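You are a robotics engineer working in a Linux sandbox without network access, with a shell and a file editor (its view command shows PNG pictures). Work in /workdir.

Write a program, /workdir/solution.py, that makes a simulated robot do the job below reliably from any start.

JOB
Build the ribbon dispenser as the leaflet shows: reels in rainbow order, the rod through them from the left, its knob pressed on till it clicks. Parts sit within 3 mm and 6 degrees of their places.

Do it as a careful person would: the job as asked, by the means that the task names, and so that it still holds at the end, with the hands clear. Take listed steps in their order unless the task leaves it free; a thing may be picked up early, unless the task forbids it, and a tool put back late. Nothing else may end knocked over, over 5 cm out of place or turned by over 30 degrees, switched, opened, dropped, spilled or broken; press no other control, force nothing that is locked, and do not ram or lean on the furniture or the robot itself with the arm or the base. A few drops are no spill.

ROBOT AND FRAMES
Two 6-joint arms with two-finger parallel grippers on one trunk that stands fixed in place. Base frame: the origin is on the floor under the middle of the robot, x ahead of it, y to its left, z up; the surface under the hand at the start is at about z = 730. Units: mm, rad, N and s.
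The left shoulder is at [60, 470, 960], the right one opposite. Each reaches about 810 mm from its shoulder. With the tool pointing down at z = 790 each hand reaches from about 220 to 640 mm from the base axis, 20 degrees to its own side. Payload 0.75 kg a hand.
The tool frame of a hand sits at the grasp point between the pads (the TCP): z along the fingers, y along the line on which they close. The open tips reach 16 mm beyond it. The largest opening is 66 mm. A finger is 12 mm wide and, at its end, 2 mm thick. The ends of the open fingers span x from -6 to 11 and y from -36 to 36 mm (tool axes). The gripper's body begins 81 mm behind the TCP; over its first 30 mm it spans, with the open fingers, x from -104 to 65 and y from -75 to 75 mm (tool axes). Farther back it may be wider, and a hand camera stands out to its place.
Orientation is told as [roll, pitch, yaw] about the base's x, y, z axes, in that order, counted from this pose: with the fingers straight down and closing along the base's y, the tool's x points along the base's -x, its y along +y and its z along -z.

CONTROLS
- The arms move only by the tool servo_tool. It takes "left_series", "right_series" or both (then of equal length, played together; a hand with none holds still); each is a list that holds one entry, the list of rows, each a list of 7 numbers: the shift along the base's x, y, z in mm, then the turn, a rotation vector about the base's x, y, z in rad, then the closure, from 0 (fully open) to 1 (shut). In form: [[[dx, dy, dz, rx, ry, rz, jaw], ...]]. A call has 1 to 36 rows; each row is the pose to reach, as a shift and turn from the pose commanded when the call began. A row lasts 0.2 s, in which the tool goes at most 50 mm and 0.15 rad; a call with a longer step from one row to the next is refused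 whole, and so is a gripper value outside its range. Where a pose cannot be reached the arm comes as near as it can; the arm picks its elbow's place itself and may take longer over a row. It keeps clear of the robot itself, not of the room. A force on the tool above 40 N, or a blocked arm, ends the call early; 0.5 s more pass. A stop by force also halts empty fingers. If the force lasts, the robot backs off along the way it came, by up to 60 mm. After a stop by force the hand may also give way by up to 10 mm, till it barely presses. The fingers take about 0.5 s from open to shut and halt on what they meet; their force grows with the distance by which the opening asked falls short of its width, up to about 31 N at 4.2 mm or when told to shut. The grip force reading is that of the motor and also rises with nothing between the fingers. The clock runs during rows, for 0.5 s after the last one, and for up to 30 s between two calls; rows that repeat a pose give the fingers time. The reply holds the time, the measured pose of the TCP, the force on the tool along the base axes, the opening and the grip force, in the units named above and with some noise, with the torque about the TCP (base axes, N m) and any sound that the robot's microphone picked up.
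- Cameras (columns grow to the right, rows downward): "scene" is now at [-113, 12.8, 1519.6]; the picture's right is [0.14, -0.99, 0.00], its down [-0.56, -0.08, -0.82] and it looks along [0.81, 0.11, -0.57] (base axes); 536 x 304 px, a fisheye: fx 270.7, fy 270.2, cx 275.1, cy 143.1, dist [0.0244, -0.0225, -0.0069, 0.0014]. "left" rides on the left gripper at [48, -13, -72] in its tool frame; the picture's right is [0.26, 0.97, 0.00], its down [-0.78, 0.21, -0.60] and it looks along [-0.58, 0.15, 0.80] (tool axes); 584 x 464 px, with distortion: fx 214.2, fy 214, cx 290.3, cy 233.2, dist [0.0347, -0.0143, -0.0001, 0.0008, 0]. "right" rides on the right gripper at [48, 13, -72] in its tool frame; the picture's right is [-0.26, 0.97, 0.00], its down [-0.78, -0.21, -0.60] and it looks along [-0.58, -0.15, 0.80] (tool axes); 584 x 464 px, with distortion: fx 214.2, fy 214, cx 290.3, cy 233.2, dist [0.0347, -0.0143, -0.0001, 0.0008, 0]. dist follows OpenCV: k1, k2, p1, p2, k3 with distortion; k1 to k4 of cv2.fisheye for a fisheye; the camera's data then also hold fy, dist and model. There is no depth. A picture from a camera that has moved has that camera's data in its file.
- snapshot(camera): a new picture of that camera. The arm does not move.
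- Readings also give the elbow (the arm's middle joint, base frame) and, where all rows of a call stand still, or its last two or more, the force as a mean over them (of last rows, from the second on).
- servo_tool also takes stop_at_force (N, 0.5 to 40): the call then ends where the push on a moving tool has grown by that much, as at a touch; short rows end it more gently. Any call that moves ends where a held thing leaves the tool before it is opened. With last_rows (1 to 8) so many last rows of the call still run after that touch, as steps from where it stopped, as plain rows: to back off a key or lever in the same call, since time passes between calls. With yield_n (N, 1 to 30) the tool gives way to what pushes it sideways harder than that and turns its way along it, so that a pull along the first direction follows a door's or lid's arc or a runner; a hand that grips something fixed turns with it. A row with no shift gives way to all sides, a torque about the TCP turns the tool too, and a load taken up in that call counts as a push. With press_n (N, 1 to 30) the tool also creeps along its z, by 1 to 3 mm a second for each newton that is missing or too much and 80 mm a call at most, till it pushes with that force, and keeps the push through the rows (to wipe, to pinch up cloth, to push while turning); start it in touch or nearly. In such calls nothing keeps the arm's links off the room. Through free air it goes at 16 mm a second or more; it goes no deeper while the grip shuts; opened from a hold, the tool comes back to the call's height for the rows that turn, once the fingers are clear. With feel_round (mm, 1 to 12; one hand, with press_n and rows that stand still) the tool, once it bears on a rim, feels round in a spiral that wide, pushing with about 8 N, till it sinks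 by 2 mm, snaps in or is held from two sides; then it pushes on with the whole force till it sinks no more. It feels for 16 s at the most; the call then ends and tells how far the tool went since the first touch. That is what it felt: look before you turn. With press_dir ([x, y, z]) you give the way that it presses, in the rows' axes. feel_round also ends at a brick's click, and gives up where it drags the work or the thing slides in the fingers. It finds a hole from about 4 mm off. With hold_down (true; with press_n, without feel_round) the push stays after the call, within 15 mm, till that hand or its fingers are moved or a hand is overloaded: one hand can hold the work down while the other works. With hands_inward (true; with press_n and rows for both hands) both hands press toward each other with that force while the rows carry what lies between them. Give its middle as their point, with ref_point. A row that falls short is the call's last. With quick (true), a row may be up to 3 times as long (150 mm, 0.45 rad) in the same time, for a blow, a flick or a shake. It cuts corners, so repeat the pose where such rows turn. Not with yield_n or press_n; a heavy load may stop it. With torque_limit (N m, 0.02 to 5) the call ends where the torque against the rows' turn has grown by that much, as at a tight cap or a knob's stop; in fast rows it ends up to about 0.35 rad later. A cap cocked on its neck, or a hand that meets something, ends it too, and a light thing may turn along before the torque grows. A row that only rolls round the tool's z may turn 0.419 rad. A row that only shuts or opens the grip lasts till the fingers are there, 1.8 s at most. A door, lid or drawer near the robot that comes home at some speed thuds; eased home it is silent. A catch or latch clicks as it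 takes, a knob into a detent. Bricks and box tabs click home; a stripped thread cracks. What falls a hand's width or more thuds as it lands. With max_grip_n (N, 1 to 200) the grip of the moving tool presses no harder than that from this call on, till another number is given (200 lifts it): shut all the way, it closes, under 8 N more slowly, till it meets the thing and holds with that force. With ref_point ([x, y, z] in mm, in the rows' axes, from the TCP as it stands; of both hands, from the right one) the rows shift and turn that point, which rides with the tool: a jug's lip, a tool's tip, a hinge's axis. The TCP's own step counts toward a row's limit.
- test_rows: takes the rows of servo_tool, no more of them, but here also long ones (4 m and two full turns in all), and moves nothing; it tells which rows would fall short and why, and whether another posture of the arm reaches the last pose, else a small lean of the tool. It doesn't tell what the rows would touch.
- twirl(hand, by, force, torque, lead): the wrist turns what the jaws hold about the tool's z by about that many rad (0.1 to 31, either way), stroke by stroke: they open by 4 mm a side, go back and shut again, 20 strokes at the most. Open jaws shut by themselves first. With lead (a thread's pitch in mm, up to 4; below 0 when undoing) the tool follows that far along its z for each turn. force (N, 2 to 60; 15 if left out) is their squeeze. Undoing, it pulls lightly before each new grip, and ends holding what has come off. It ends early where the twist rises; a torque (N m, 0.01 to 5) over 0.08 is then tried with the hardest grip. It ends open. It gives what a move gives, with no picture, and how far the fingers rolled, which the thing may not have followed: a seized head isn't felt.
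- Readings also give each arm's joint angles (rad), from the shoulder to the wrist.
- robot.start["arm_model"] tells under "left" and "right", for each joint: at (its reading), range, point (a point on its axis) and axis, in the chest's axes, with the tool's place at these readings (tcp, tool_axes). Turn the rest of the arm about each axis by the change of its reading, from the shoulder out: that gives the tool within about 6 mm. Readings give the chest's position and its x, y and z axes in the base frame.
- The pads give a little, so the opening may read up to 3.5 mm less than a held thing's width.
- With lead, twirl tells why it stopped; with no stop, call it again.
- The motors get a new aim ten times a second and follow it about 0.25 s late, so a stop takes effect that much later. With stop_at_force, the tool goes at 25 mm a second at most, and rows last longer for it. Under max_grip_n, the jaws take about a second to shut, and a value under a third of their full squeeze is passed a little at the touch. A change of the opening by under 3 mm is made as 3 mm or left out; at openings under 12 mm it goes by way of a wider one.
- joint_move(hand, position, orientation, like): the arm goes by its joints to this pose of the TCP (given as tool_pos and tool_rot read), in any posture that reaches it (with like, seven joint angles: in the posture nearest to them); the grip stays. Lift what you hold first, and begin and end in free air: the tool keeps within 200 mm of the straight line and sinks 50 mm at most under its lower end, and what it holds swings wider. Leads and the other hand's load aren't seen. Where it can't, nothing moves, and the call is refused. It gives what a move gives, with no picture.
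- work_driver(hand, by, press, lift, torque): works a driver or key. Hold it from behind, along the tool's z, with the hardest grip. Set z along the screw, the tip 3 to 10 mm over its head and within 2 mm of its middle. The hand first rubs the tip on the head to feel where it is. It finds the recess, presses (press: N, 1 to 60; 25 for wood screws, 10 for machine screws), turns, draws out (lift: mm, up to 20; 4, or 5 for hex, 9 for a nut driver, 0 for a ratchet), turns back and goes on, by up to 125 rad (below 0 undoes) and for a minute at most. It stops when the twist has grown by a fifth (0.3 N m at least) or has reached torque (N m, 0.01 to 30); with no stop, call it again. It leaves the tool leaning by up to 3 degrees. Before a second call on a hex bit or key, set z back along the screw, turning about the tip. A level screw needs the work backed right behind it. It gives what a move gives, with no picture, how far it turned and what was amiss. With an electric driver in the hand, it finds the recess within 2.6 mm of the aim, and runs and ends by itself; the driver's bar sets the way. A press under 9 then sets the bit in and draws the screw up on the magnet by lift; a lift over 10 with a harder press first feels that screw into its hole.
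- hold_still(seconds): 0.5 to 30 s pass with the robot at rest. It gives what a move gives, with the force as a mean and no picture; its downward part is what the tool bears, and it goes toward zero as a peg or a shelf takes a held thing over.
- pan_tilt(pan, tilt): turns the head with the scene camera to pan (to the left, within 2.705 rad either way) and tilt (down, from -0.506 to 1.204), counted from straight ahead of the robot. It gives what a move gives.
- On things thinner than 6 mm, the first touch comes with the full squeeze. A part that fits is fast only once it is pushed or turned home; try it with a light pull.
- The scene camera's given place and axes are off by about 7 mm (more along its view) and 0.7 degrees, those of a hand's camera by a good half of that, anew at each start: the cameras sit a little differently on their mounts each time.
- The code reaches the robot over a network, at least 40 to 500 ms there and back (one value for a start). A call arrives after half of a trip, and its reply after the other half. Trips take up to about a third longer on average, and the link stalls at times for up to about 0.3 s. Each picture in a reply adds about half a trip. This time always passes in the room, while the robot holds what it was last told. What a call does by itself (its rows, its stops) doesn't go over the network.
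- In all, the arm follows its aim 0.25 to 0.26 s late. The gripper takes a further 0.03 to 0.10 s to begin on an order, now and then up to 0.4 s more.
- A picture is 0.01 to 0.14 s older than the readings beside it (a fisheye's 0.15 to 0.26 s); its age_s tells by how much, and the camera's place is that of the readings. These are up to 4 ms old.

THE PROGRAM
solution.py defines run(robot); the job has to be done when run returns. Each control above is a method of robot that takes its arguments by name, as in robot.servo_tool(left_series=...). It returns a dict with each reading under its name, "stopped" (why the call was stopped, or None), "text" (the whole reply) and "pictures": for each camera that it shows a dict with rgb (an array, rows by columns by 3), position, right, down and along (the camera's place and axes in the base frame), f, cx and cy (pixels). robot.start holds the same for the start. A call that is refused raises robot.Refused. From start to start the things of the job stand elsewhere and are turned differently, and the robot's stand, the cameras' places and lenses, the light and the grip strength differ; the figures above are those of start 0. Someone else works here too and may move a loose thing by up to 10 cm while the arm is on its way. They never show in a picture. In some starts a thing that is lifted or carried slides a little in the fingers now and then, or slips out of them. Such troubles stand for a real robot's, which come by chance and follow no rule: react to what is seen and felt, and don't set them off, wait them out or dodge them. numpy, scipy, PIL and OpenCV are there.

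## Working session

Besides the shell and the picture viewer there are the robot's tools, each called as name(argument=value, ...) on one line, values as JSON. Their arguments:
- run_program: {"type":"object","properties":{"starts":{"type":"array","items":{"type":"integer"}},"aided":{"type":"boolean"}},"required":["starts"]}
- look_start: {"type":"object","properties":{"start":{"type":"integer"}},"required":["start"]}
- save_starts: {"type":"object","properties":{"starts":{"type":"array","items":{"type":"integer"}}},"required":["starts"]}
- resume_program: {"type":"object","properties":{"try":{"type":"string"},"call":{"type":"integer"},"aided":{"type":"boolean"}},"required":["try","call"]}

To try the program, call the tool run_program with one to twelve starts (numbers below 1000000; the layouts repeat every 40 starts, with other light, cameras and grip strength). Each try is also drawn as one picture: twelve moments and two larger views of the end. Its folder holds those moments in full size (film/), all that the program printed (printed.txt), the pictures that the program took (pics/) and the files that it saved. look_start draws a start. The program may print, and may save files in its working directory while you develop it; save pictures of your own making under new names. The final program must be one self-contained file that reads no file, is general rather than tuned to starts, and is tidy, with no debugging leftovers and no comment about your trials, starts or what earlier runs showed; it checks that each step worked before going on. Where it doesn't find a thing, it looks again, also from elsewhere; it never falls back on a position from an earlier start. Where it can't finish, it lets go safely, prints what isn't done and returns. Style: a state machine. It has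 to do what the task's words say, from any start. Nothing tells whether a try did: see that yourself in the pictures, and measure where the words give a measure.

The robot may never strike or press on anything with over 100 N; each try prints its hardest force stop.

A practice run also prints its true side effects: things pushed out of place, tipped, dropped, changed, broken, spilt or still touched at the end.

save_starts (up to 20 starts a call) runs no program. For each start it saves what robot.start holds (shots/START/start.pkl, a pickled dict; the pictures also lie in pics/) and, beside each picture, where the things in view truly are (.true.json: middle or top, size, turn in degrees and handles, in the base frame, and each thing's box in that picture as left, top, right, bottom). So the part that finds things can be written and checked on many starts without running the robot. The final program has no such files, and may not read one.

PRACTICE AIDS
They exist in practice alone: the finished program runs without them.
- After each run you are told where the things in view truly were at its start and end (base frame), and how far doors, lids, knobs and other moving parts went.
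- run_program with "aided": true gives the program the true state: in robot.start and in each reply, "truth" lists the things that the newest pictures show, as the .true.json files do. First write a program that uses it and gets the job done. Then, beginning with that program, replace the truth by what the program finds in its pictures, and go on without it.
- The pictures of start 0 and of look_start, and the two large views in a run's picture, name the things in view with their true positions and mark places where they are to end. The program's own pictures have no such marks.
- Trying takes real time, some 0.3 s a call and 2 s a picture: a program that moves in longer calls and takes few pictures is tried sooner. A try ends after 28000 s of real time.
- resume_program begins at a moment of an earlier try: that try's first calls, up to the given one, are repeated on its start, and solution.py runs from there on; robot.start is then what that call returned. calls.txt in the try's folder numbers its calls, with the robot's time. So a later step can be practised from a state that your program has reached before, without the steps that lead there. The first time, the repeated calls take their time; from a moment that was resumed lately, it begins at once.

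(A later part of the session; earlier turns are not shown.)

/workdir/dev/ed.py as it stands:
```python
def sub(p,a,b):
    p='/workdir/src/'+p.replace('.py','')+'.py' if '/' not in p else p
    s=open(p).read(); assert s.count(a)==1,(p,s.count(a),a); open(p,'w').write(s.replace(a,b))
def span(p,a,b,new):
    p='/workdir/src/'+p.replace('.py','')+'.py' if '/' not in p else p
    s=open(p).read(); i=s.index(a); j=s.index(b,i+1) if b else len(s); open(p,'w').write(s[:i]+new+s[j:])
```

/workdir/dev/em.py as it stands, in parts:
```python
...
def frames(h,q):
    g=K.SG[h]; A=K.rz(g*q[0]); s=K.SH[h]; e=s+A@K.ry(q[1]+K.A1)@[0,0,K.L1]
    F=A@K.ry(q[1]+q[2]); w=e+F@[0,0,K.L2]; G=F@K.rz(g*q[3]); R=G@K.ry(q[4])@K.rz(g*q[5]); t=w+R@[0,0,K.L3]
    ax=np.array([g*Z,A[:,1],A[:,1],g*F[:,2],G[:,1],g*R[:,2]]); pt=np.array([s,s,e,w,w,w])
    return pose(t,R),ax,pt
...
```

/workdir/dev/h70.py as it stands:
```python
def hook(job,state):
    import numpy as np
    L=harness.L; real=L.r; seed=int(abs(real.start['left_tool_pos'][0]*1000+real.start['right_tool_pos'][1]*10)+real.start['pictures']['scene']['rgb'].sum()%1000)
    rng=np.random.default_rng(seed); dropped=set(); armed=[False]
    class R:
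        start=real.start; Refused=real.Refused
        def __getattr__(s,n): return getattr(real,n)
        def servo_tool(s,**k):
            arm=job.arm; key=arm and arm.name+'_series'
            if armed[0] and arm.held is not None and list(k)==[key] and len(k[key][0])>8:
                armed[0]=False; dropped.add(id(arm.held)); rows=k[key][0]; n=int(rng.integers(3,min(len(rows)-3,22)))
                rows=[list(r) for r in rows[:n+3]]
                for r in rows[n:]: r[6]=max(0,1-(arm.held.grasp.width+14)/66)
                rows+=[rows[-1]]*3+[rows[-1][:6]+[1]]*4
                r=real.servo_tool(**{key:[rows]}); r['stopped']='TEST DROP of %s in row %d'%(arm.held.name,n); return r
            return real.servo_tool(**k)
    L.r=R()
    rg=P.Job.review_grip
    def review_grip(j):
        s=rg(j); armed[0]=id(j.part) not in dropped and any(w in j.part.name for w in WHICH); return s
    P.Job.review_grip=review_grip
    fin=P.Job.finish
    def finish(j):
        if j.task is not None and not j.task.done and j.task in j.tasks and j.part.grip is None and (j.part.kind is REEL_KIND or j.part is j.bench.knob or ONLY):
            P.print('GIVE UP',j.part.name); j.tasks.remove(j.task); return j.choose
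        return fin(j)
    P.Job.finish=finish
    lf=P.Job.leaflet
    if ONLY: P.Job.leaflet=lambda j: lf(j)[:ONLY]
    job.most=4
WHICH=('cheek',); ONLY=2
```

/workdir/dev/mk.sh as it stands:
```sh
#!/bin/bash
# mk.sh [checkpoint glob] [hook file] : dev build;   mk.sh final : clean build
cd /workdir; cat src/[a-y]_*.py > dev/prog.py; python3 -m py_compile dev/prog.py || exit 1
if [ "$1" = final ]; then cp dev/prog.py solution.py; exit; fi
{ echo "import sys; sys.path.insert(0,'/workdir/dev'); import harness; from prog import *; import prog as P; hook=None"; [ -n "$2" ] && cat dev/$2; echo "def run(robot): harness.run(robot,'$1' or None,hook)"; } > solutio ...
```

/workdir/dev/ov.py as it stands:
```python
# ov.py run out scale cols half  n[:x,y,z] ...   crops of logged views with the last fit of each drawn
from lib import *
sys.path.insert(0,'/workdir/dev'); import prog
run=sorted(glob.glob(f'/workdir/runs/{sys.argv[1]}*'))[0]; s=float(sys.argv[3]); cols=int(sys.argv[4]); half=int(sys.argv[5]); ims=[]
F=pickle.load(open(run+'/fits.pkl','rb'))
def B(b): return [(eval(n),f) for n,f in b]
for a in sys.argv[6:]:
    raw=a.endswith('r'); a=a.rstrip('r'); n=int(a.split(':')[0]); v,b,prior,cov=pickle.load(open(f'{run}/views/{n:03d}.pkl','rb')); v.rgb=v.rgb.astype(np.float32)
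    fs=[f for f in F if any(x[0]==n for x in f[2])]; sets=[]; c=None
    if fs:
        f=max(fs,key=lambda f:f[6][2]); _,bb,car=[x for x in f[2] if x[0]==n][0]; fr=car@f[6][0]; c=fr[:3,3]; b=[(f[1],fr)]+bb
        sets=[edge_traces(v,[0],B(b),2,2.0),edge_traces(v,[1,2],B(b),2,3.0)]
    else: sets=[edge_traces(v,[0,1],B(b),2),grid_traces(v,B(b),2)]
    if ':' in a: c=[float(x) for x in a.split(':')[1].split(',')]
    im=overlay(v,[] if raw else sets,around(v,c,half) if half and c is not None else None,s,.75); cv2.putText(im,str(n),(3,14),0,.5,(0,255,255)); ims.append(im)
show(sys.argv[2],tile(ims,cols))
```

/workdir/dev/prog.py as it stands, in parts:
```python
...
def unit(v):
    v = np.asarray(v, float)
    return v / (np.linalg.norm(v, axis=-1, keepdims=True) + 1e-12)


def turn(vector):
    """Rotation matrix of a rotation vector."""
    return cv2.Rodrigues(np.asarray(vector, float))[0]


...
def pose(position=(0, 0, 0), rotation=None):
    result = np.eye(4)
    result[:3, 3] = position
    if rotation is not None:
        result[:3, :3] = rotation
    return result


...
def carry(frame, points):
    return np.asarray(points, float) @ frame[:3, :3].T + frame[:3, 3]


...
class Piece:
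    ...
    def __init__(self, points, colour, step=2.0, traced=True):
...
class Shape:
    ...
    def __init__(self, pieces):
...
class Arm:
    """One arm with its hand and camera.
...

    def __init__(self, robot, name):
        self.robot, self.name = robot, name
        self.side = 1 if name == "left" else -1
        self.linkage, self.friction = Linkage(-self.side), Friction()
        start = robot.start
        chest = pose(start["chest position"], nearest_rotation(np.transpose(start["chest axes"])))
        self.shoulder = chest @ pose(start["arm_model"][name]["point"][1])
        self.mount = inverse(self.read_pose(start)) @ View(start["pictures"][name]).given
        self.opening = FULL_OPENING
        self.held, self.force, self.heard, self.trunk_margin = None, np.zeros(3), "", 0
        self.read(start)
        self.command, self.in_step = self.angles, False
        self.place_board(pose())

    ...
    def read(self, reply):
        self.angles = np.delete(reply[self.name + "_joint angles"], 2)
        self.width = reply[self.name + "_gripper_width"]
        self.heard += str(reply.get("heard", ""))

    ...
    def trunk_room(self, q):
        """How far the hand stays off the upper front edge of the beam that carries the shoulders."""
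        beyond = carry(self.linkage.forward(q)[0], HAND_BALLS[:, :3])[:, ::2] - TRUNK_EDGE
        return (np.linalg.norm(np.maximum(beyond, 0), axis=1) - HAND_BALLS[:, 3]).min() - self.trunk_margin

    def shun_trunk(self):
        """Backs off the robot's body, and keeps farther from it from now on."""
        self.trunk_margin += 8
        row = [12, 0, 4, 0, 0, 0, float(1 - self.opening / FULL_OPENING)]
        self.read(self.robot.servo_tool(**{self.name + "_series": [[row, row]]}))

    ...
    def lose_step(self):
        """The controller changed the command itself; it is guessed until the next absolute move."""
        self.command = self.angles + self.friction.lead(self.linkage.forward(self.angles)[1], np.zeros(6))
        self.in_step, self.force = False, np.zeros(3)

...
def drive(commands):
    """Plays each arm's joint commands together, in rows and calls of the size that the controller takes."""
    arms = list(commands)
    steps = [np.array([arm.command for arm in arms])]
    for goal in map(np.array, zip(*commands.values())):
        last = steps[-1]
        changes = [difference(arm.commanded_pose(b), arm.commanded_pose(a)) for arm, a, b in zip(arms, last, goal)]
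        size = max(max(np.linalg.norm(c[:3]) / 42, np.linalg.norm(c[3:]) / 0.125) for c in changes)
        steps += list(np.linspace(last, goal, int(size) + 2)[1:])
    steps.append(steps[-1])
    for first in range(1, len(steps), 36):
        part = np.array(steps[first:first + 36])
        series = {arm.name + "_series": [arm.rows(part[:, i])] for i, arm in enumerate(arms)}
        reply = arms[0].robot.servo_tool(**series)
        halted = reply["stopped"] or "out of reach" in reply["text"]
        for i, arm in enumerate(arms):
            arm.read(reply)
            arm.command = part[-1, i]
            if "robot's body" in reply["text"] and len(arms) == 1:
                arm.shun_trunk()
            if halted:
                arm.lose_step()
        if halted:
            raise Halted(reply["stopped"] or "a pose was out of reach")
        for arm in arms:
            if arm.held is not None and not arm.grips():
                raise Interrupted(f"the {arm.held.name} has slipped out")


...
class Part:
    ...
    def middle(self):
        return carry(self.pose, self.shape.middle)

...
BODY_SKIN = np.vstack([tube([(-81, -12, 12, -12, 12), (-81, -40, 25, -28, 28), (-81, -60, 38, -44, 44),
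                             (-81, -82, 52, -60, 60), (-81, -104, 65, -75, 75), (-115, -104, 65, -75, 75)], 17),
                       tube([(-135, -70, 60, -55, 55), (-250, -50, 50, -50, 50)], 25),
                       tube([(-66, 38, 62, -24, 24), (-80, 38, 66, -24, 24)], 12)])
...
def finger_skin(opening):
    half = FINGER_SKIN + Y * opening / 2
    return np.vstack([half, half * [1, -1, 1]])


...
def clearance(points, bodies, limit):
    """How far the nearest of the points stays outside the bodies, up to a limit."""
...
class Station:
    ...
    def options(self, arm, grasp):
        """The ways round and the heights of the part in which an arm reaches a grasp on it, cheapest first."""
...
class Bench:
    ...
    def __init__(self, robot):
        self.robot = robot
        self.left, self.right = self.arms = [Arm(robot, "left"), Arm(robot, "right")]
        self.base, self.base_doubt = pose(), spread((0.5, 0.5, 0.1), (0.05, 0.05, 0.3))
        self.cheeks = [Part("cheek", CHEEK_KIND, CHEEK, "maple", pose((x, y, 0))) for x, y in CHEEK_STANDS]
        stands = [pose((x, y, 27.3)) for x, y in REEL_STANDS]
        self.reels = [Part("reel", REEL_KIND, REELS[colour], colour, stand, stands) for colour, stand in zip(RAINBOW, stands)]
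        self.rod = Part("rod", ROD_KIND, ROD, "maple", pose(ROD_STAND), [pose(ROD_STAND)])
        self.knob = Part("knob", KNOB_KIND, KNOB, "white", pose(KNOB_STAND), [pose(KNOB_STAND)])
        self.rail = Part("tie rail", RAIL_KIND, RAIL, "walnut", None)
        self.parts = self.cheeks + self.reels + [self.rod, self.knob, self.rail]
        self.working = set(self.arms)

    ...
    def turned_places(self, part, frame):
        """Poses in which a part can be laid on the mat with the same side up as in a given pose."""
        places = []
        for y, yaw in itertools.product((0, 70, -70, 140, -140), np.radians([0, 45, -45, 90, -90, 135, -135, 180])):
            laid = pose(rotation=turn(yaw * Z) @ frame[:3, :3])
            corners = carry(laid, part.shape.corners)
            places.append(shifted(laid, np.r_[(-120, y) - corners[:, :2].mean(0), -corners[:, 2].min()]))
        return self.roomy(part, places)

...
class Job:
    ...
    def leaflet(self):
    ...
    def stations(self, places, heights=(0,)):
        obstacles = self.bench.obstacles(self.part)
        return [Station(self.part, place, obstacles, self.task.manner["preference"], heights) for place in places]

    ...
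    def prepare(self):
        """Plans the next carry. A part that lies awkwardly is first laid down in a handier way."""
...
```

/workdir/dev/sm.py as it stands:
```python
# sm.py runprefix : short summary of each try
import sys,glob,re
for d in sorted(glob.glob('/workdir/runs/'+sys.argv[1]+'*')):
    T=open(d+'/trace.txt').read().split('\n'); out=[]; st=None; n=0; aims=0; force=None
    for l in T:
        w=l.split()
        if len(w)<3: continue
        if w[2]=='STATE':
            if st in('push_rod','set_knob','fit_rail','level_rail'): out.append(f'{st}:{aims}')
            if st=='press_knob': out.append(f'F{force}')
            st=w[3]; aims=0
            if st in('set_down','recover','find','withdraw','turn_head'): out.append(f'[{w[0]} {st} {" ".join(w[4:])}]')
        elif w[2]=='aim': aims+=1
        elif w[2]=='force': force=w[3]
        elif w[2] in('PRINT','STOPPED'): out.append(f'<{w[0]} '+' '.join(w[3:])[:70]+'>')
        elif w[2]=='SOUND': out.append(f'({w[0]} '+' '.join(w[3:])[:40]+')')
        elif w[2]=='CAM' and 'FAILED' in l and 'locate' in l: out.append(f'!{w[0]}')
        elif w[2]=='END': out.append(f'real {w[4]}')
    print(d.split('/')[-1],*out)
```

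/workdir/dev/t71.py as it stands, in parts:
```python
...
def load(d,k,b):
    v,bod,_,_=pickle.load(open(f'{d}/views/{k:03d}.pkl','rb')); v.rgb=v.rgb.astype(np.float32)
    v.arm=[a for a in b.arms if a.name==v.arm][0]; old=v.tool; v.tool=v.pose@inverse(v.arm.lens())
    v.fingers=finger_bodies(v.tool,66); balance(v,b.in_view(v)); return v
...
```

```bash
cd /workdir/dev; cat > u.py <<'EOF'
from ed import *
sub('e_arm','''    def __init__(self, robot, name):
        self.robot, self.name = robot, name
''','''    def __init__(self, robot, name):
        self.robot, self.name, self.partner = robot, name, None
''')
sub('e_arm','''        halted = reply["stopped"] or "out of reach" in reply["text"]
        for i, arm in enumerate(arms):
            arm.read(reply)
            arm.command = part[-1, i]
            if "robot's body" in reply["text"] and len(arms) == 1:
                arm.shun_trunk()
            if halted:
                arm.lose_step()
        if halted:
            raise''','''        for i, arm in enumerate(arms):
            arm.read(reply)
            arm.command = part[-1, i]
        if reply["stopped"] or "out of reach" in reply["text"]:
            if "robot's body" in reply["text"] and len(arms) == 1:
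                arms[0].shun_trunk()
            for arm in (arms[0], arms[0].partner):
                arm.lose_step()
            raise''')
sub('e_arm','self.trunk_margin += 8','self.trunk_margin += np.clip(self.trunk_room(self.angles), 3, 20) + 5')
sub('g_bench','''Arm(robot, "right")]
''','''Arm(robot, "right")]
        self.left.partner, self.right.partner = self.right, self.left
''')
sub('g_bench','''        places = []
        for y, yaw in''','''        up = frame[:3, np.abs(frame[2, :3]).argmax()]
        level, places = turn(unit(np.cross(up * up[2], Z)) * np.arccos(min(abs(up[2]), 1))) @ frame[:3, :3], []
        for y, yaw in''')
sub('g_bench','turn(yaw * Z) @ frame[:3, :3])','turn(yaw * Z) @ level)')
EOF
PYTHONPATH=. python3 u.py; ./mk.sh "" h70.py; cat > t75.py <<'EOF'
from t71 import *
import collections
for a in sys.argv[1:]:
    job,st,n=H.U(open(glob.glob('/workdir/runs/'+a)[0],'rb')).load(); b=job.bench; part=job.part
    job.task=[k for k in job.leaflet() if k.part is part][0]
    print(a,part.middle(),part.pose[:3,:3].T)
    src,=job.stations([part.pose]); C=collections.Counter()
    for arm in b.arms:
        for g in part.kind.grasps:
            for c,way,h in src.options(arm,g):
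                tool=src.frames[way]@g.pose
                f=[clearance(carry(t,finger_skin(w)),src.obstacles,3.)>.5 for t,w in((tool,g.width),(tool,g.opening),(tool@pose(-18*Z),g.opening))]
                C[arm.name,g.width,*map(int,f),int(clearance(carry(tool,BODY_SKIN),src.obstacles,18.)>5)]+=1
    print(dict(C))
    try: job.prepare(); print('plan',job.plan.cost)
    except Interrupted as e: print(e)
EOF
export OMP_NUM_THREADS=1; python3 t75.py '043_start10/ck/167_prepare*' '043_start2/ck/115_prepare*' '043_start5/ck/060_prepare*'; python3 ov.py 043_start2/ a 1 3 0 $(ls ../runs/043_start2/views | sed 's/.pkl//' | awk '$1>100 && $1<=115 {printf "%d ", $1}')
```

```text
043_start10/ck/167_prepare* [ 47.5 158.5   5.1] [[ 1.  -0.3  0. ]
 [-0.   0.   1. ]
 [-0.3 -1.   0. ]]
{}
no grasp is found for the cheek
043_start2/ck/115_prepare* [ 86.3 255.1  14.3] [[ 0.8  0.6  0. ]
 [-0.1  0.2  1. ]
 [ 0.6 -0.8  0.2]]
{('left', 54, 1, 1, 1, 0): 24, ('left', 54, 1, 0, 1, 0): 3, ('left', 54, 0, 0, 1, 0): 11, ('left', 54, 1, 1, 1, 1): 64, ('left', 54, 1, 0, 1, 1): 13, ('left', 54, 0, 0, 1, 1): 11, ('left', 54, 0, 1, 1, 1): 1}
plan 4.1045364239768585
043_start5/ck/060_prepare* [150.  162.7  24.8] [[-0.1 -0.  -1. ]
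 [ 0.   1.  -0. ]
 [ 1.  -0.  -0.1]]
{}
no grasp is found for the cheekTraceback (most recent call last):
  File "/workdir/dev/ov.py", line 5, in <module>
    F=pickle.load(open(run+'/fits.pkl','rb'))
                  ~~~~^^^^^^^^^^^^^^^^^^^^^^
NotADirectoryError: [Errno 20] Not a directory: '/workdir/runs/043_start2/calls.txt/fits.pkl'
```

View /workdir/v/a.png

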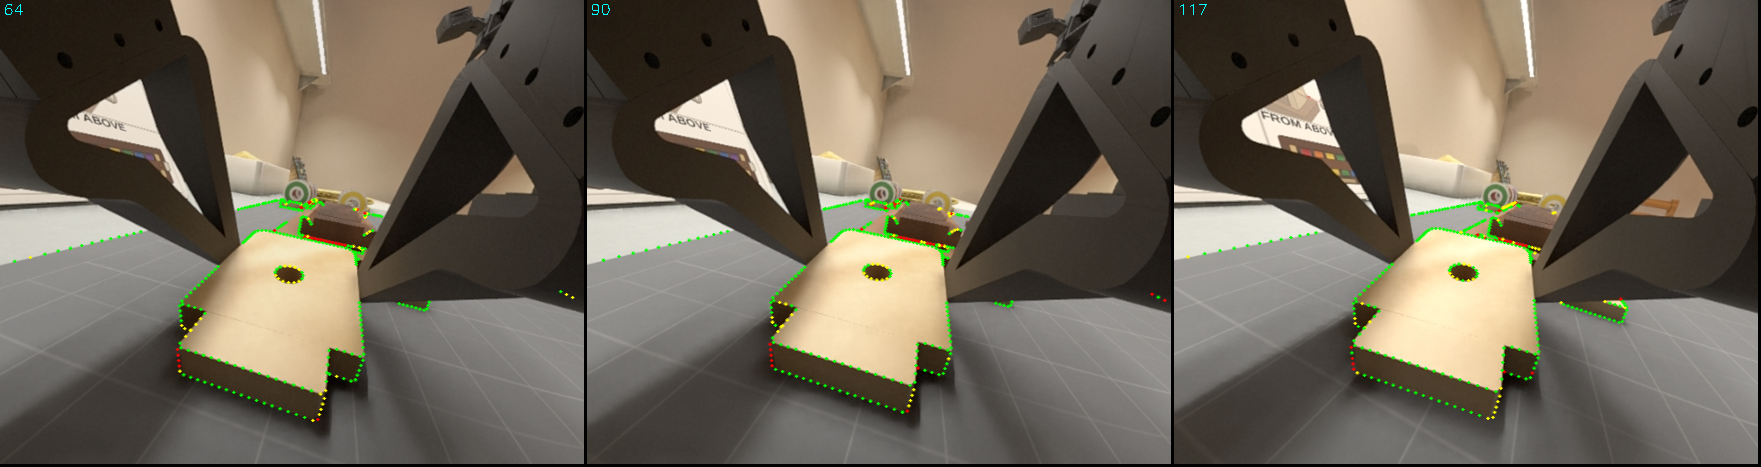

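```bash
cd /workdir; find runs -name '*.pkl' -delete; cd dev; sed -i "s/^WHICH=.*/WHICH=('red','yellow','blue','rod','knob','rail'); ONLY=0/; s/job.most=4/job.most=6/" h70.py; ./mk.sh "" h70.py
```

```text
(no output)
```

run_program(starts=[7,12,17,26])

```text
start 7: the program ran to its end; ended at 1683 s after 607 calls; force stops 0; side effects: none; picture: runs/044_start7/film.png
truly, at the start (base frame, mm): end cheek middle [575.0, 260.0, 777.0], turned -90.0 degrees; end cheek middle [575.0, 180.0, 777.0], turned -90.0 degrees; red satin reel middle [575.0, -290.0, 763.0], turned 9.0 degrees; orange satin reel middle [475.0, -350.0, 763.0], turned 10.0 degrees; yellow satin reel middle [475.0, -230.0, 763.0], turned 15.0 degrees; green satin reel middle [575.0, -230.0, 763.0], turned 11.0 degrees; blue satin reel middle [475.0, -290.0, 763.0], turned 12.0 degrees; purple satin reel middle [575.0, -350.0, 763.0], turned 7.0 degrees; reel rod middle [404.0, 217.0, 753.0], turned 0.0 degrees; tie rail middle [416.0, -117.0, 741.0], turned -95.0 degrees; rod knob middle [371.0, -290.0, 747.0], turned 180.0 degrees; ribbon project board middle [470.0, -30.0, 741.0], turned -90.0 degrees; dispenser base middle [500.0, -50.0, 752.0], turned -90.0 degrees; folded yellow t-shirt middle [505.0, -554.0, 761.0], turned -89.0 degrees; folded yellow t-shirt middle [515.0, -550.0, 740.0], turned -91.0 degrees
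truly, at the end (base frame, mm): end cheek middle [499.0, 26.0, 781.0], turned -90.0 degrees; end cheek middle [500.0, -127.0, 781.0], turned -90.0 degrees; red satin reel middle [500.0, 6.0, 779.0], turned -180.0 degrees; orange satin reel middle [500.0, -16.0, 779.0], turned 0.0 degrees; yellow satin reel middle [500.0, -38.0, 779.0], turned 0.0 degrees; green satin reel middle [500.0, -62.0, 779.0], turned -180.0 degrees; blue satin reel middle [500.0, -84.0, 779.0], turned 0.0 degrees; purple satin reel middle [737.0, -250.0, 755.0], turned -132.0 degrees; reel rod middle [499.0, -47.0, 778.0], turned -180.0 degrees; tie rail middle [500.0, -50.0, 819.0], turned -90.0 degrees; folded yellow t-shirt middle [505.0, -554.0, 761.0], turned -89.0 degrees; folded yellow t-shirt middle [515.0, -550.0, 740.0], turned -91.0 degrees
TEST DROP of red reel in row 5
the red reel is not where it was set down
TEST DROP of yellow reel in row 21
TEST DROP of blue reel in row 14
the purple reel is not where it was
the purple reel is nowhere to be seen
GIVE UP purple reel
TEST DROP of rod in row 5
TEST DROP of knob in row 6
TEST DROP of tie rail in row 12
the dispenser is built

start 12: the program ran to its end; ended at 1319 s after 497 calls; force stops 0; side effects: none; picture: runs/044_start12/film.png
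truly, at the start (base frame, mm): end cheek middle [525.0, 310.0, 777.0], turned -90.0 degrees; end cheek middle [525.0, 230.0, 777.0], turned -90.0 degrees; red satin reel middle [525.0, -240.0, 763.0], turned 10.0 degrees; orange satin reel middle [425.0, -300.0, 763.0], turned 11.0 degrees; yellow satin reel middle [425.0, -180.0, 763.0], turned 16.0 degrees; green satin reel middle [525.0, -180.0, 763.0], turned 12.0 degrees; blue satin reel middle [425.0, -240.0, 763.0], turned 13.0 degrees; purple satin reel middle [525.0, -300.0, 763.0], turned 8.0 degrees; reel rod middle [354.0, 267.0, 753.0], turned 0.0 degrees; tie rail middle [330.0, -88.0, 741.0], turned -67.0 degrees; rod knob middle [321.0, -240.0, 747.0], turned 180.0 degrees; ribbon project board middle [420.0, 20.0, 741.0], turned -90.0 degrees; dispenser base middle [450.0, 0.0, 752.0], turned -90.0 degrees
truly, at the end (base frame, mm): end cheek middle [450.0, 76.0, 781.0], turned -90.0 degrees; end cheek middle [450.0, -77.0, 781.0], turned -90.0 degrees; red satin reel middle [450.0, 56.0, 779.0], turned 180.0 degrees; orange satin reel middle [450.0, 34.0, 779.0], turned 0.0 degrees; yellow satin reel middle [450.0, 12.0, 779.0], turned 0.0 degrees; green satin reel middle [450.0, -11.0, 779.0], turned 0.0 degrees; blue satin reel middle [450.0, -33.0, 779.0], turned 180.0 degrees; purple satin reel middle [450.0, -57.0, 779.0], turned 0.0 degrees; reel rod middle [450.0, 5.0, 778.0], turned 179.0 degrees; tie rail middle [450.0, -1.0, 819.0], turned -90.0 degrees; rod knob middle [449.0, -92.0, 778.0], turned 179.0 degrees; folded yellow t-shirt middle [455.0, -505.0, 761.0], turned -89.0 degrees; folded yellow t-shirt middle [465.0, -501.0, 740.0], turned -91.0 degrees
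TEST DROP of red reel in row 16
TEST DROP of yellow reel in row 8
TEST DROP of blue reel in row 20
TEST DROP of rod in row 5
TEST DROP of knob in row 17
TEST DROP of tie rail in row 9
the dispenser is built

start 17: the program ran to its end; ended at 1461 s after 527 calls; force stops 0; side effects: none; picture: runs/044_start17/film.png
truly, at the start (base frame, mm): end cheek middle [475.0, 210.0, 777.0], turned -90.0 degrees; end cheek middle [475.0, 130.0, 777.0], turned -90.0 degrees; red satin reel middle [475.0, -340.0, 763.0], turned 9.0 degrees; orange satin reel middle [375.0, -400.0, 763.0], turned 10.0 degrees; yellow satin reel middle [375.0, -280.0, 763.0], turned 16.0 degrees; green satin reel middle [475.0, -280.0, 763.0], turned 12.0 degrees; blue satin reel middle [375.0, -340.0, 763.0], turned 12.0 degrees; purple satin reel middle [475.0, -400.0, 763.0], turned 7.0 degrees; reel rod middle [304.0, 167.0, 753.0], turned 0.0 degrees; tie rail middle [278.0, -67.0, 741.0], turned 124.0 degrees; rod knob middle [271.0, -340.0, 747.0], turned 180.0 degrees; ribbon project board middle [370.0, -80.0, 741.0], turned -90.0 degrees; dispenser base middle [400.0, -100.0, 752.0], turned -90.0 degrees; folded yellow t-shirt middle [405.0, -605.0, 761.0], turned -89.0 degrees; folded yellow t-shirt middle [415.0, -601.0, 740.0], turned -91.0 degrees; yellow t-shirt middle [717.0, -559.0, 766.0], its own corners (two of the hem, then the upper outer ends) [[796.0, -555.0, 735.0], [724.0, -563.0, 735.0], [668.0, -461.0, 735.0], [772.0, -636.0, 735.0]], the middle of its top edge [633.0, -536.0, 739.0], 20% lying open
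truly, at the end (base frame, mm): end cheek middle [400.0, -24.0, 781.0], turned -90.0 degrees; end cheek middle [400.0, -177.0, 781.0], turned -90.0 degrees; red satin reel middle [400.0, -45.0, 779.0], turned -180.0 degrees; orange satin reel middle [400.0, -67.0, 779.0], turned -180.0 degrees; yellow satin reel middle [400.0, -89.0, 779.0], turned 0.0 degrees; green satin reel middle [400.0, -113.0, 779.0], turned -180.0 degrees; blue satin reel middle [400.0, -135.0, 779.0], turned 0.0 degrees; purple satin reel middle [400.0, -158.0, 779.0], turned 0.0 degrees; reel rod middle [401.0, -96.0, 778.0], turned -180.0 degrees; tie rail middle [400.0, -101.0, 819.0], turned -90.0 degrees; rod knob middle [401.0, -193.0, 778.0], turned 0.0 degrees; folded yellow t-shirt middle [405.0, -605.0, 761.0], turned -89.0 degrees; folded yellow t-shirt middle [415.0, -601.0, 740.0], turned -91.0 degrees; dispenser base middle [400.0, -101.0, 752.0], turned -90.0 degrees; ribbon project board middle [371.0, -80.0, 741.0], turned -90.0 degrees
TEST DROP of red reel in row 3
the red reel is not where it was set down
TEST DROP of yellow reel in row 7
TEST DROP of blue reel in row 3
TEST DROP of rod in row 4
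TEST DROP of knob in row 17
TEST DROP of tie rail in row 8
the dispenser is built

start 26: the program ran to its end; ended at 1511 s after 524 calls; force stops 0; side effects: none; picture: runs/044_start26/film.png
truly, at the start (base frame, mm): end cheek middle [525.0, 210.0, 777.0], turned -90.0 degrees; end cheek middle [525.0, 130.0, 777.0], turned -90.0 degrees; red satin reel middle [525.0, -340.0, 763.0], turned 8.0 degrees; orange satin reel middle [425.0, -400.0, 763.0], turned 10.0 degrees; yellow satin reel middle [425.0, -280.0, 763.0], turned 14.0 degrees; green satin reel middle [525.0, -280.0, 763.0], turned 10.0 degrees; blue satin reel middle [425.0, -340.0, 763.0], turned 11.0 degrees; purple satin reel middle [525.0, -400.0, 763.0], turned 7.0 degrees; reel rod middle [354.0, 167.0, 753.0], turned 0.0 degrees; tie rail middle [373.0, -98.0, 741.0], turned -94.0 degrees; rod knob middle [321.0, -340.0, 747.0], turned 180.0 degrees; ribbon project board middle [420.0, -80.0, 741.0], turned -90.0 degrees; dispenser base middle [450.0, -100.0, 752.0], turned -90.0 degrees; folded yellow t-shirt middle [455.0, -605.0, 761.0], turned -89.0 degrees; folded yellow t-shirt middle [465.0, -601.0, 740.0], turned -91.0 degrees
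truly, at the end (base frame, mm): end cheek middle [450.0, -24.0, 781.0], turned -90.0 degrees; end cheek middle [450.0, -177.0, 781.0], turned -90.0 degrees; red satin reel middle [450.0, -43.0, 779.0], turned 0.0 degrees; orange satin reel middle [450.0, -66.0, 779.0], turned -180.0 degrees; yellow satin reel middle [450.0, -88.0, 779.0], turned 0.0 degrees; green satin reel middle [450.0, -111.0, 779.0], turned 0.0 degrees; blue satin reel middle [450.0, -134.0, 779.0], turned -180.0 degrees; purple satin reel middle [450.0, -156.0, 779.0], turned -180.0 degrees; reel rod middle [451.0, -97.0, 778.0], turned -180.0 degrees; tie rail middle [450.0, -100.0, 819.0], turned -90.0 degrees; rod knob middle [451.0, -193.0, 778.0], turned -180.0 degrees; folded yellow t-shirt middle [455.0, -605.0, 761.0], turned -89.0 degrees; folded yellow t-shirt middle [465.0, -601.0, 740.0], turned -91.0 degrees; dispenser base middle [450.0, -100.0, 752.0], turned -90.0 degrees; ribbon project board middle [420.0, -80.0, 741.0], turned -90.0 degrees
TEST DROP of red reel in row 21
TEST DROP of yellow reel in row 7
TEST DROP of blue reel in row 8
TEST DROP of rod in row 8
TEST DROP of knob in row 7
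TEST DROP of tie rail in row 6
the dispenser is built
```

```bash
cd /workdir/dev; python3 sm.py 044 | sed 's/<[0-9]* TEST DROP[^>]*>//g; s/\[[0-9]* recover[^]]*\]//g' | cut -c1-1000; grep "inspect .*knob" ../runs/044_start7/trace.txt
```

```text
044_start12 [40 set_down cheek]  (113 ['heard: thud'])   [116 find red reel]  (176 ['heard: thud'])   [179 find yellow reel]  (238 ['heard: thud'])   [241 find blue reel]    [310 find rod] push_rod:15    [372 find knob] set_knob:4 (414 ['heard: snap']) F16.0  (441 ['heard: thud'])  fit_rail:0  [444 find tie rail] fit_rail:2 level_rail:3 <497 the dispenser is built> real 1670
044_start17 [39 set_down cheek]    [114 find red reel] [133 set_down red reel] !138 <143 the red reel is not where it was set down>  [146 find red reel]  (207 ['heard: thud'])   [210 find yellow reel]    [274 find blue reel]    [348 find rod] push_rod:16    [412 find knob] set_knob:2 (453 ['heard: snap']) F16.0  (481 ['heard: thud'])  fit_rail:0  [484 find tie rail] fit_rail:2 level_rail:2 <527 the dispenser is built> real 1977
044_start26 [41 set_down cheek]  (115 ['heard: thud'])   [118 find red reel]  (179 ['heard: thud'])   [182 find yellow reel] [201 set_down yellow reel] [210 find yellow reel]  (266 ['heard: thud'])   [269 find blue reel]    [340 find rod] push_rod:16    [406 find knob] set_knob:2 (446 ['heard: snap']) F16.0  (478 ['heard: thud'])  fit_rail:0  [481 find tie rail] fit_rail:2 level_rail:2 <524 the dispenser is built> real 1995
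044_start7 [40 set_down cheek]  (113 ['heard: thud'])   [116 find red reel] [135 set_down red reel] <145 the red reel is not where it was set down>  [148 find red reel]  (208 ['heard: thud'])   [211 find yellow reel]  (266 ['heard: thud'])   [269 find blue reel] <303 the purple reel is not where it was>  [304 find purple reel] <394 the purple reel is nowhere to be seen> <394 GIVE UP purple reel>    [418 find rod] push_rod:17    [484 find knob] set_knob:2 (524 ['heard: snap']) F16.0  (555 ['heard: thud'])  fit_rail:0  [558 find tie rail] fit_rail:2 level_rail:3 <607 the dispenser is built> real 2090
535 1486 inspect knob True [-0.  -0.7 -0.5]
535 1486 STATE inspect knob
544 1518 inspect knob True [-0.8 -0.2 -0.6]
605 1670 inspect knob True [-0.7 -0.  -0.6]
```

View /workdir/runs/044_start7/film.png

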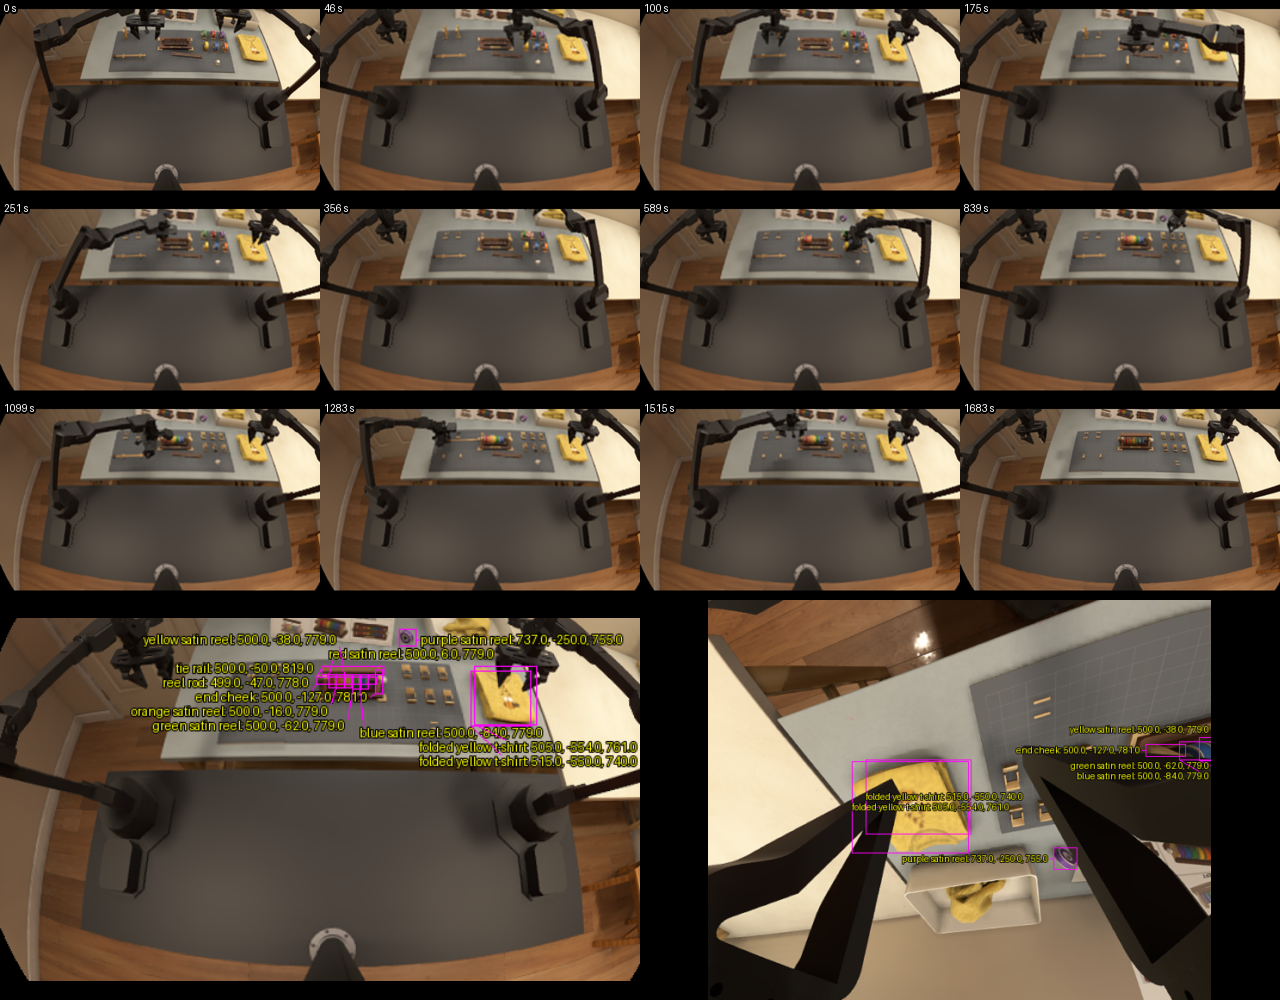

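```bash
cd /workdir; grep -v " fit \|colour" runs/044_start17/trace.txt | awk '$1>=133 && $1<=146' | cut -c1-150; grep -v " fit \|colour" runs/044_start7/trace.txt | awk '$1>=135 && $1<=160' | grep -v plan | cut -c1-150; cd dev; python3 ov.py 044_start17 a 1 3 0 136 138 143;  sed -i "s/^WHICH=.*/WHICH=('cheek',); ONLY=2/" h70.py; ./mk.sh "" h70.py
```

```text
133  410   cam 1.12 0/1 [-0.   0.   0.  -0.1 -0.1  0. ] s0 0.1s
133  410 STATE set_down red reel
135  422   move r 43 at [  74.7 -244.3   58.9] err [-0.6 -1.3  0.6 -0.2  0.  -0.3] F [-3  0  2]
136  422   cam 0.87 0/11 [-0.5  0.2  0.2 -0.1 -0.   0.1] s0 1.3s
137  426   move r 4 at [  74.6 -243.    37.4] err [-0.7  0.2  0.1  0.  -0.   0.1] F [-3  0  2]
138  426   CAM locate FAILED 0.58 0/21 [ 0.1 -0.   0.1 -0.  -0.1  0. ] s0 3.2s
139  433   press r err [-0.6  0.6  0.1  0.2  0.1 -0. ] want [-0. -0. -1.] F [-3  0  4]
139  433 STATE release red reel
141  436   jaw r 62 61.7
142  439   move r 9 at [  75.7 -285.4   57.5] err [-0.1  0.7 -0.6 -0.1 -0.1  0.1] F [-1  1 -3]
142  439 STATE check red reel
143  439   cam 0.91 0/11 [ 0.1 -0.1  0.1  0.  -0.   0. ] s0 1.4s
143  439 PRINT the red reel is not where it was set down
143  439 STATE recover red reel
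145  444   jaw r 66.0 65.7
146  446   move r 8 at [  76.  -319.7   76.1] err [-0.1  0.5 -1.2 -0.  -0.1 -0.2] F [ 0  1 -3]
146  446 STATE find red reel
135  405   cam 1.17 0/1 [-0.   0.2 -0.  -0.   0.  -0. ] s0 0.1s
135  405 STATE set_down red reel
137  417   move r 38 at [  74.1 -243.2   55.2] err [-1.1 -0.  -2.5 -0.2  0.6 -0.1] F [-1 -1  2]
138  417   cam 0.98 0/1 [ 0.   0.2  0.8 -0.1 -0.1  0.1] s0 0.1s
139  419   move r 3 at [  74.2 -242.6   36.3] err [-1.   0.7 -0.5 -0.4  0.2  0.2] F [-4  0  2]
140  419   CAM locate ok 0.72 10/21 [-1.1  0.1  0.5 -0.1 -0.3 -0.4] s1 2.8s
141  425   press r err [ 0.5  0.1 -0.5 -0.2 -0.  -0.3] want [-0. -0. -1.] F [-4  0  3]
141  425 STATE release red reel
143  428   jaw r 62 61.8
144  431   move r 9 at [  75.2 -285.8   56.9] err [ 0.   0.9 -0.3 -0.2  0.  -0.3] F [ 3  0 -2]
144  431 STATE check red reel
145  431   cam 0.92 0/11 [ 0.3  0.3 -0.3  0.  -0.2 -0.1] s1 1.6s
145  431 PRINT the red reel is not where it was set down
145  431 STATE recover red reel
147  435   jaw r 66.0 65.9
148  438   move r 8 at [  75.1 -320.9   75.4] err [ 0.1  0.2 -0.5  0.2  0.2 -0.3] F [ 1  0 -3]
148  438 STATE find red reel
150  449   move r 47 at [  -3.3 -218.4   99.2] err [-1.2  1.5  0.4  0.  -0.2  0. ] F [0 0 2]
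151  449   cam 1.07 0/1 [-0.8  0.3 -0.2 -0.1  0.  -0.1] s1 0.1s
151  449 spot red reel True 1 [  77.  -240.4   25.4] [-0. -1. -0.]
152  453   move r 8 at [  34.8 -229.    83.1] err [-0.5 -0.3  0.3 -0.1 -0.1  0.1] F [-5 -1  1]
153  453   cam 1.12 0/1 [-0.5  0.  -0.1 -0.1 -0.1 -0. ] s0 0.2s
154  459   move r 15 at [  54.7 -278.1   82.7] err [ 0.1 -0.6 -0.2  0.1  0.   0. ] F [0 0 1]
155  459   cam 1.18 0/1 [-0.6 -0.  -0.  -0.  -0.1 -0.1] s0 0.1s
157  471   move r 46 at [  76.7 -197.2   83.5] err [-0.5 -0.1  0.6  0.1 -0.1  0. ] F [0 0 2]
158  471   cam 1.16 0/1 [-0.2  0.   0.  -0.1 -0.  -0. ] s0 0.1s
158  471 spot red reel True 4 [  75.2 -240.1   26.9] [-0. -1. -0.]
158  471 STATE prepare red reel
158  471 STATE take red reel
160  501   move r 56 at [  75.4 -268.5   78.8] err [ 0.3 -1.2 -0.4 -0.1  0.1 -0.1] F [0 0 3]
```

View /workdir/v/a.png

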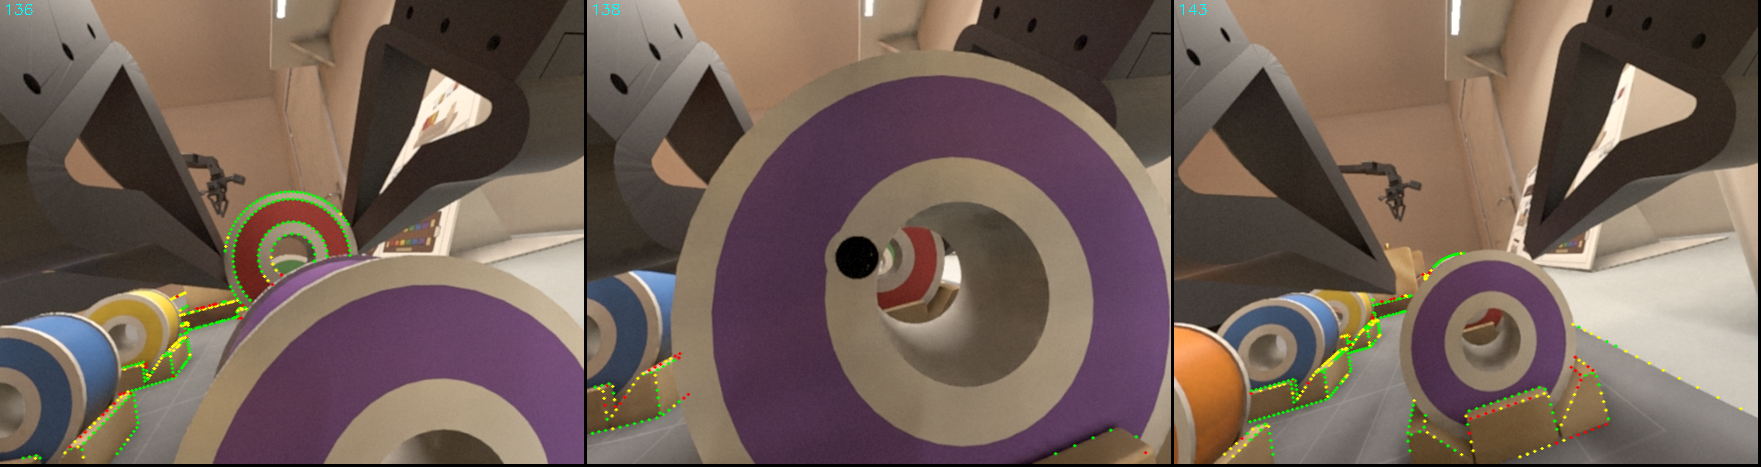

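```bash
cd /workdir/dev; ls ../runs/044_start7/views | sed 's/.pkl//' | awk '$1>143 && $1<=303 {printf "%d ", $1}'; python3 ov.py 044_start7 a 1 6 100 $(for n in 145 151 158 161 179 207 214 216 219 245 247 265 272 274 277 303; do [ -f ../runs/044_start7/views/$n.pkl ] && echo -n "$n:75,-300,27r "; done)
```

```text
145 151 153 155 158 161 163 165 167 169 174 178 180 182 184 186 189 193 197 200 203 205 207 214 216 218 220 223 225 227 229 232 236 239 243 245 247 249 252 256 259 261 263 265 272 274 276 279 281 284 286 288 291 296 300 303 
```

View /workdir/v/a.png

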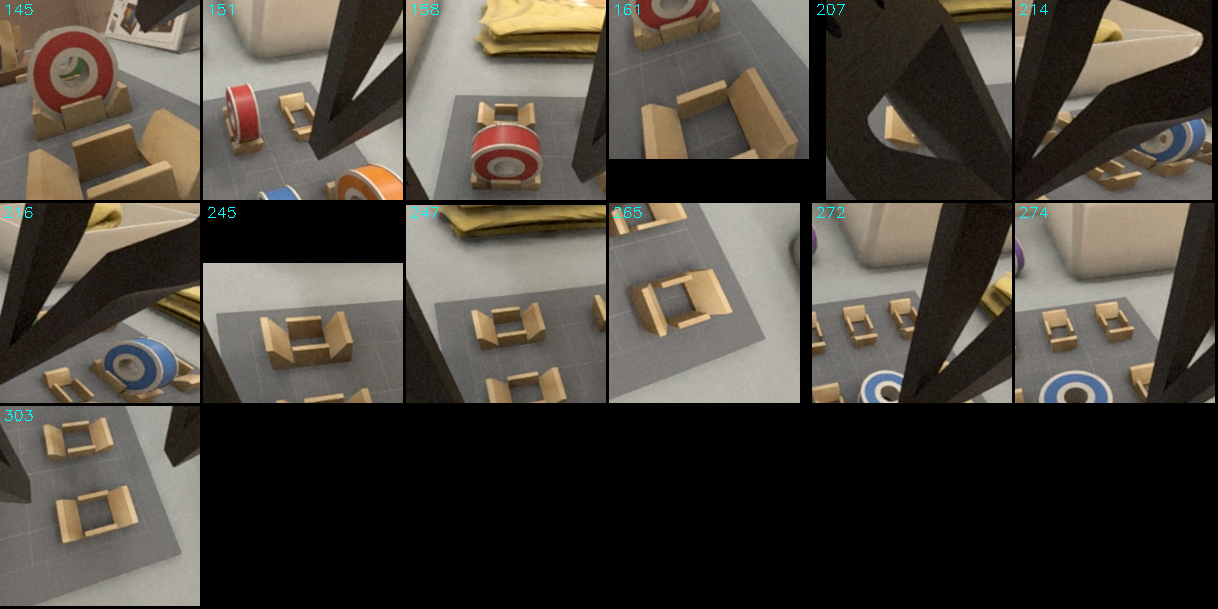

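```bash
cd /workdir/dev; V=$(ls ../runs/044_start7/views | sed 's/.pkl//' | awk '$1>109 && $1<=145 {printf "%dr ", $1}'); echo $V; python3 ov.py 044_start7 a 0.55 5 0 $V
```

```text
110r 112r 119r 121r 123r 126r 128r 131r 133r 135r 138r 140r 145r
```

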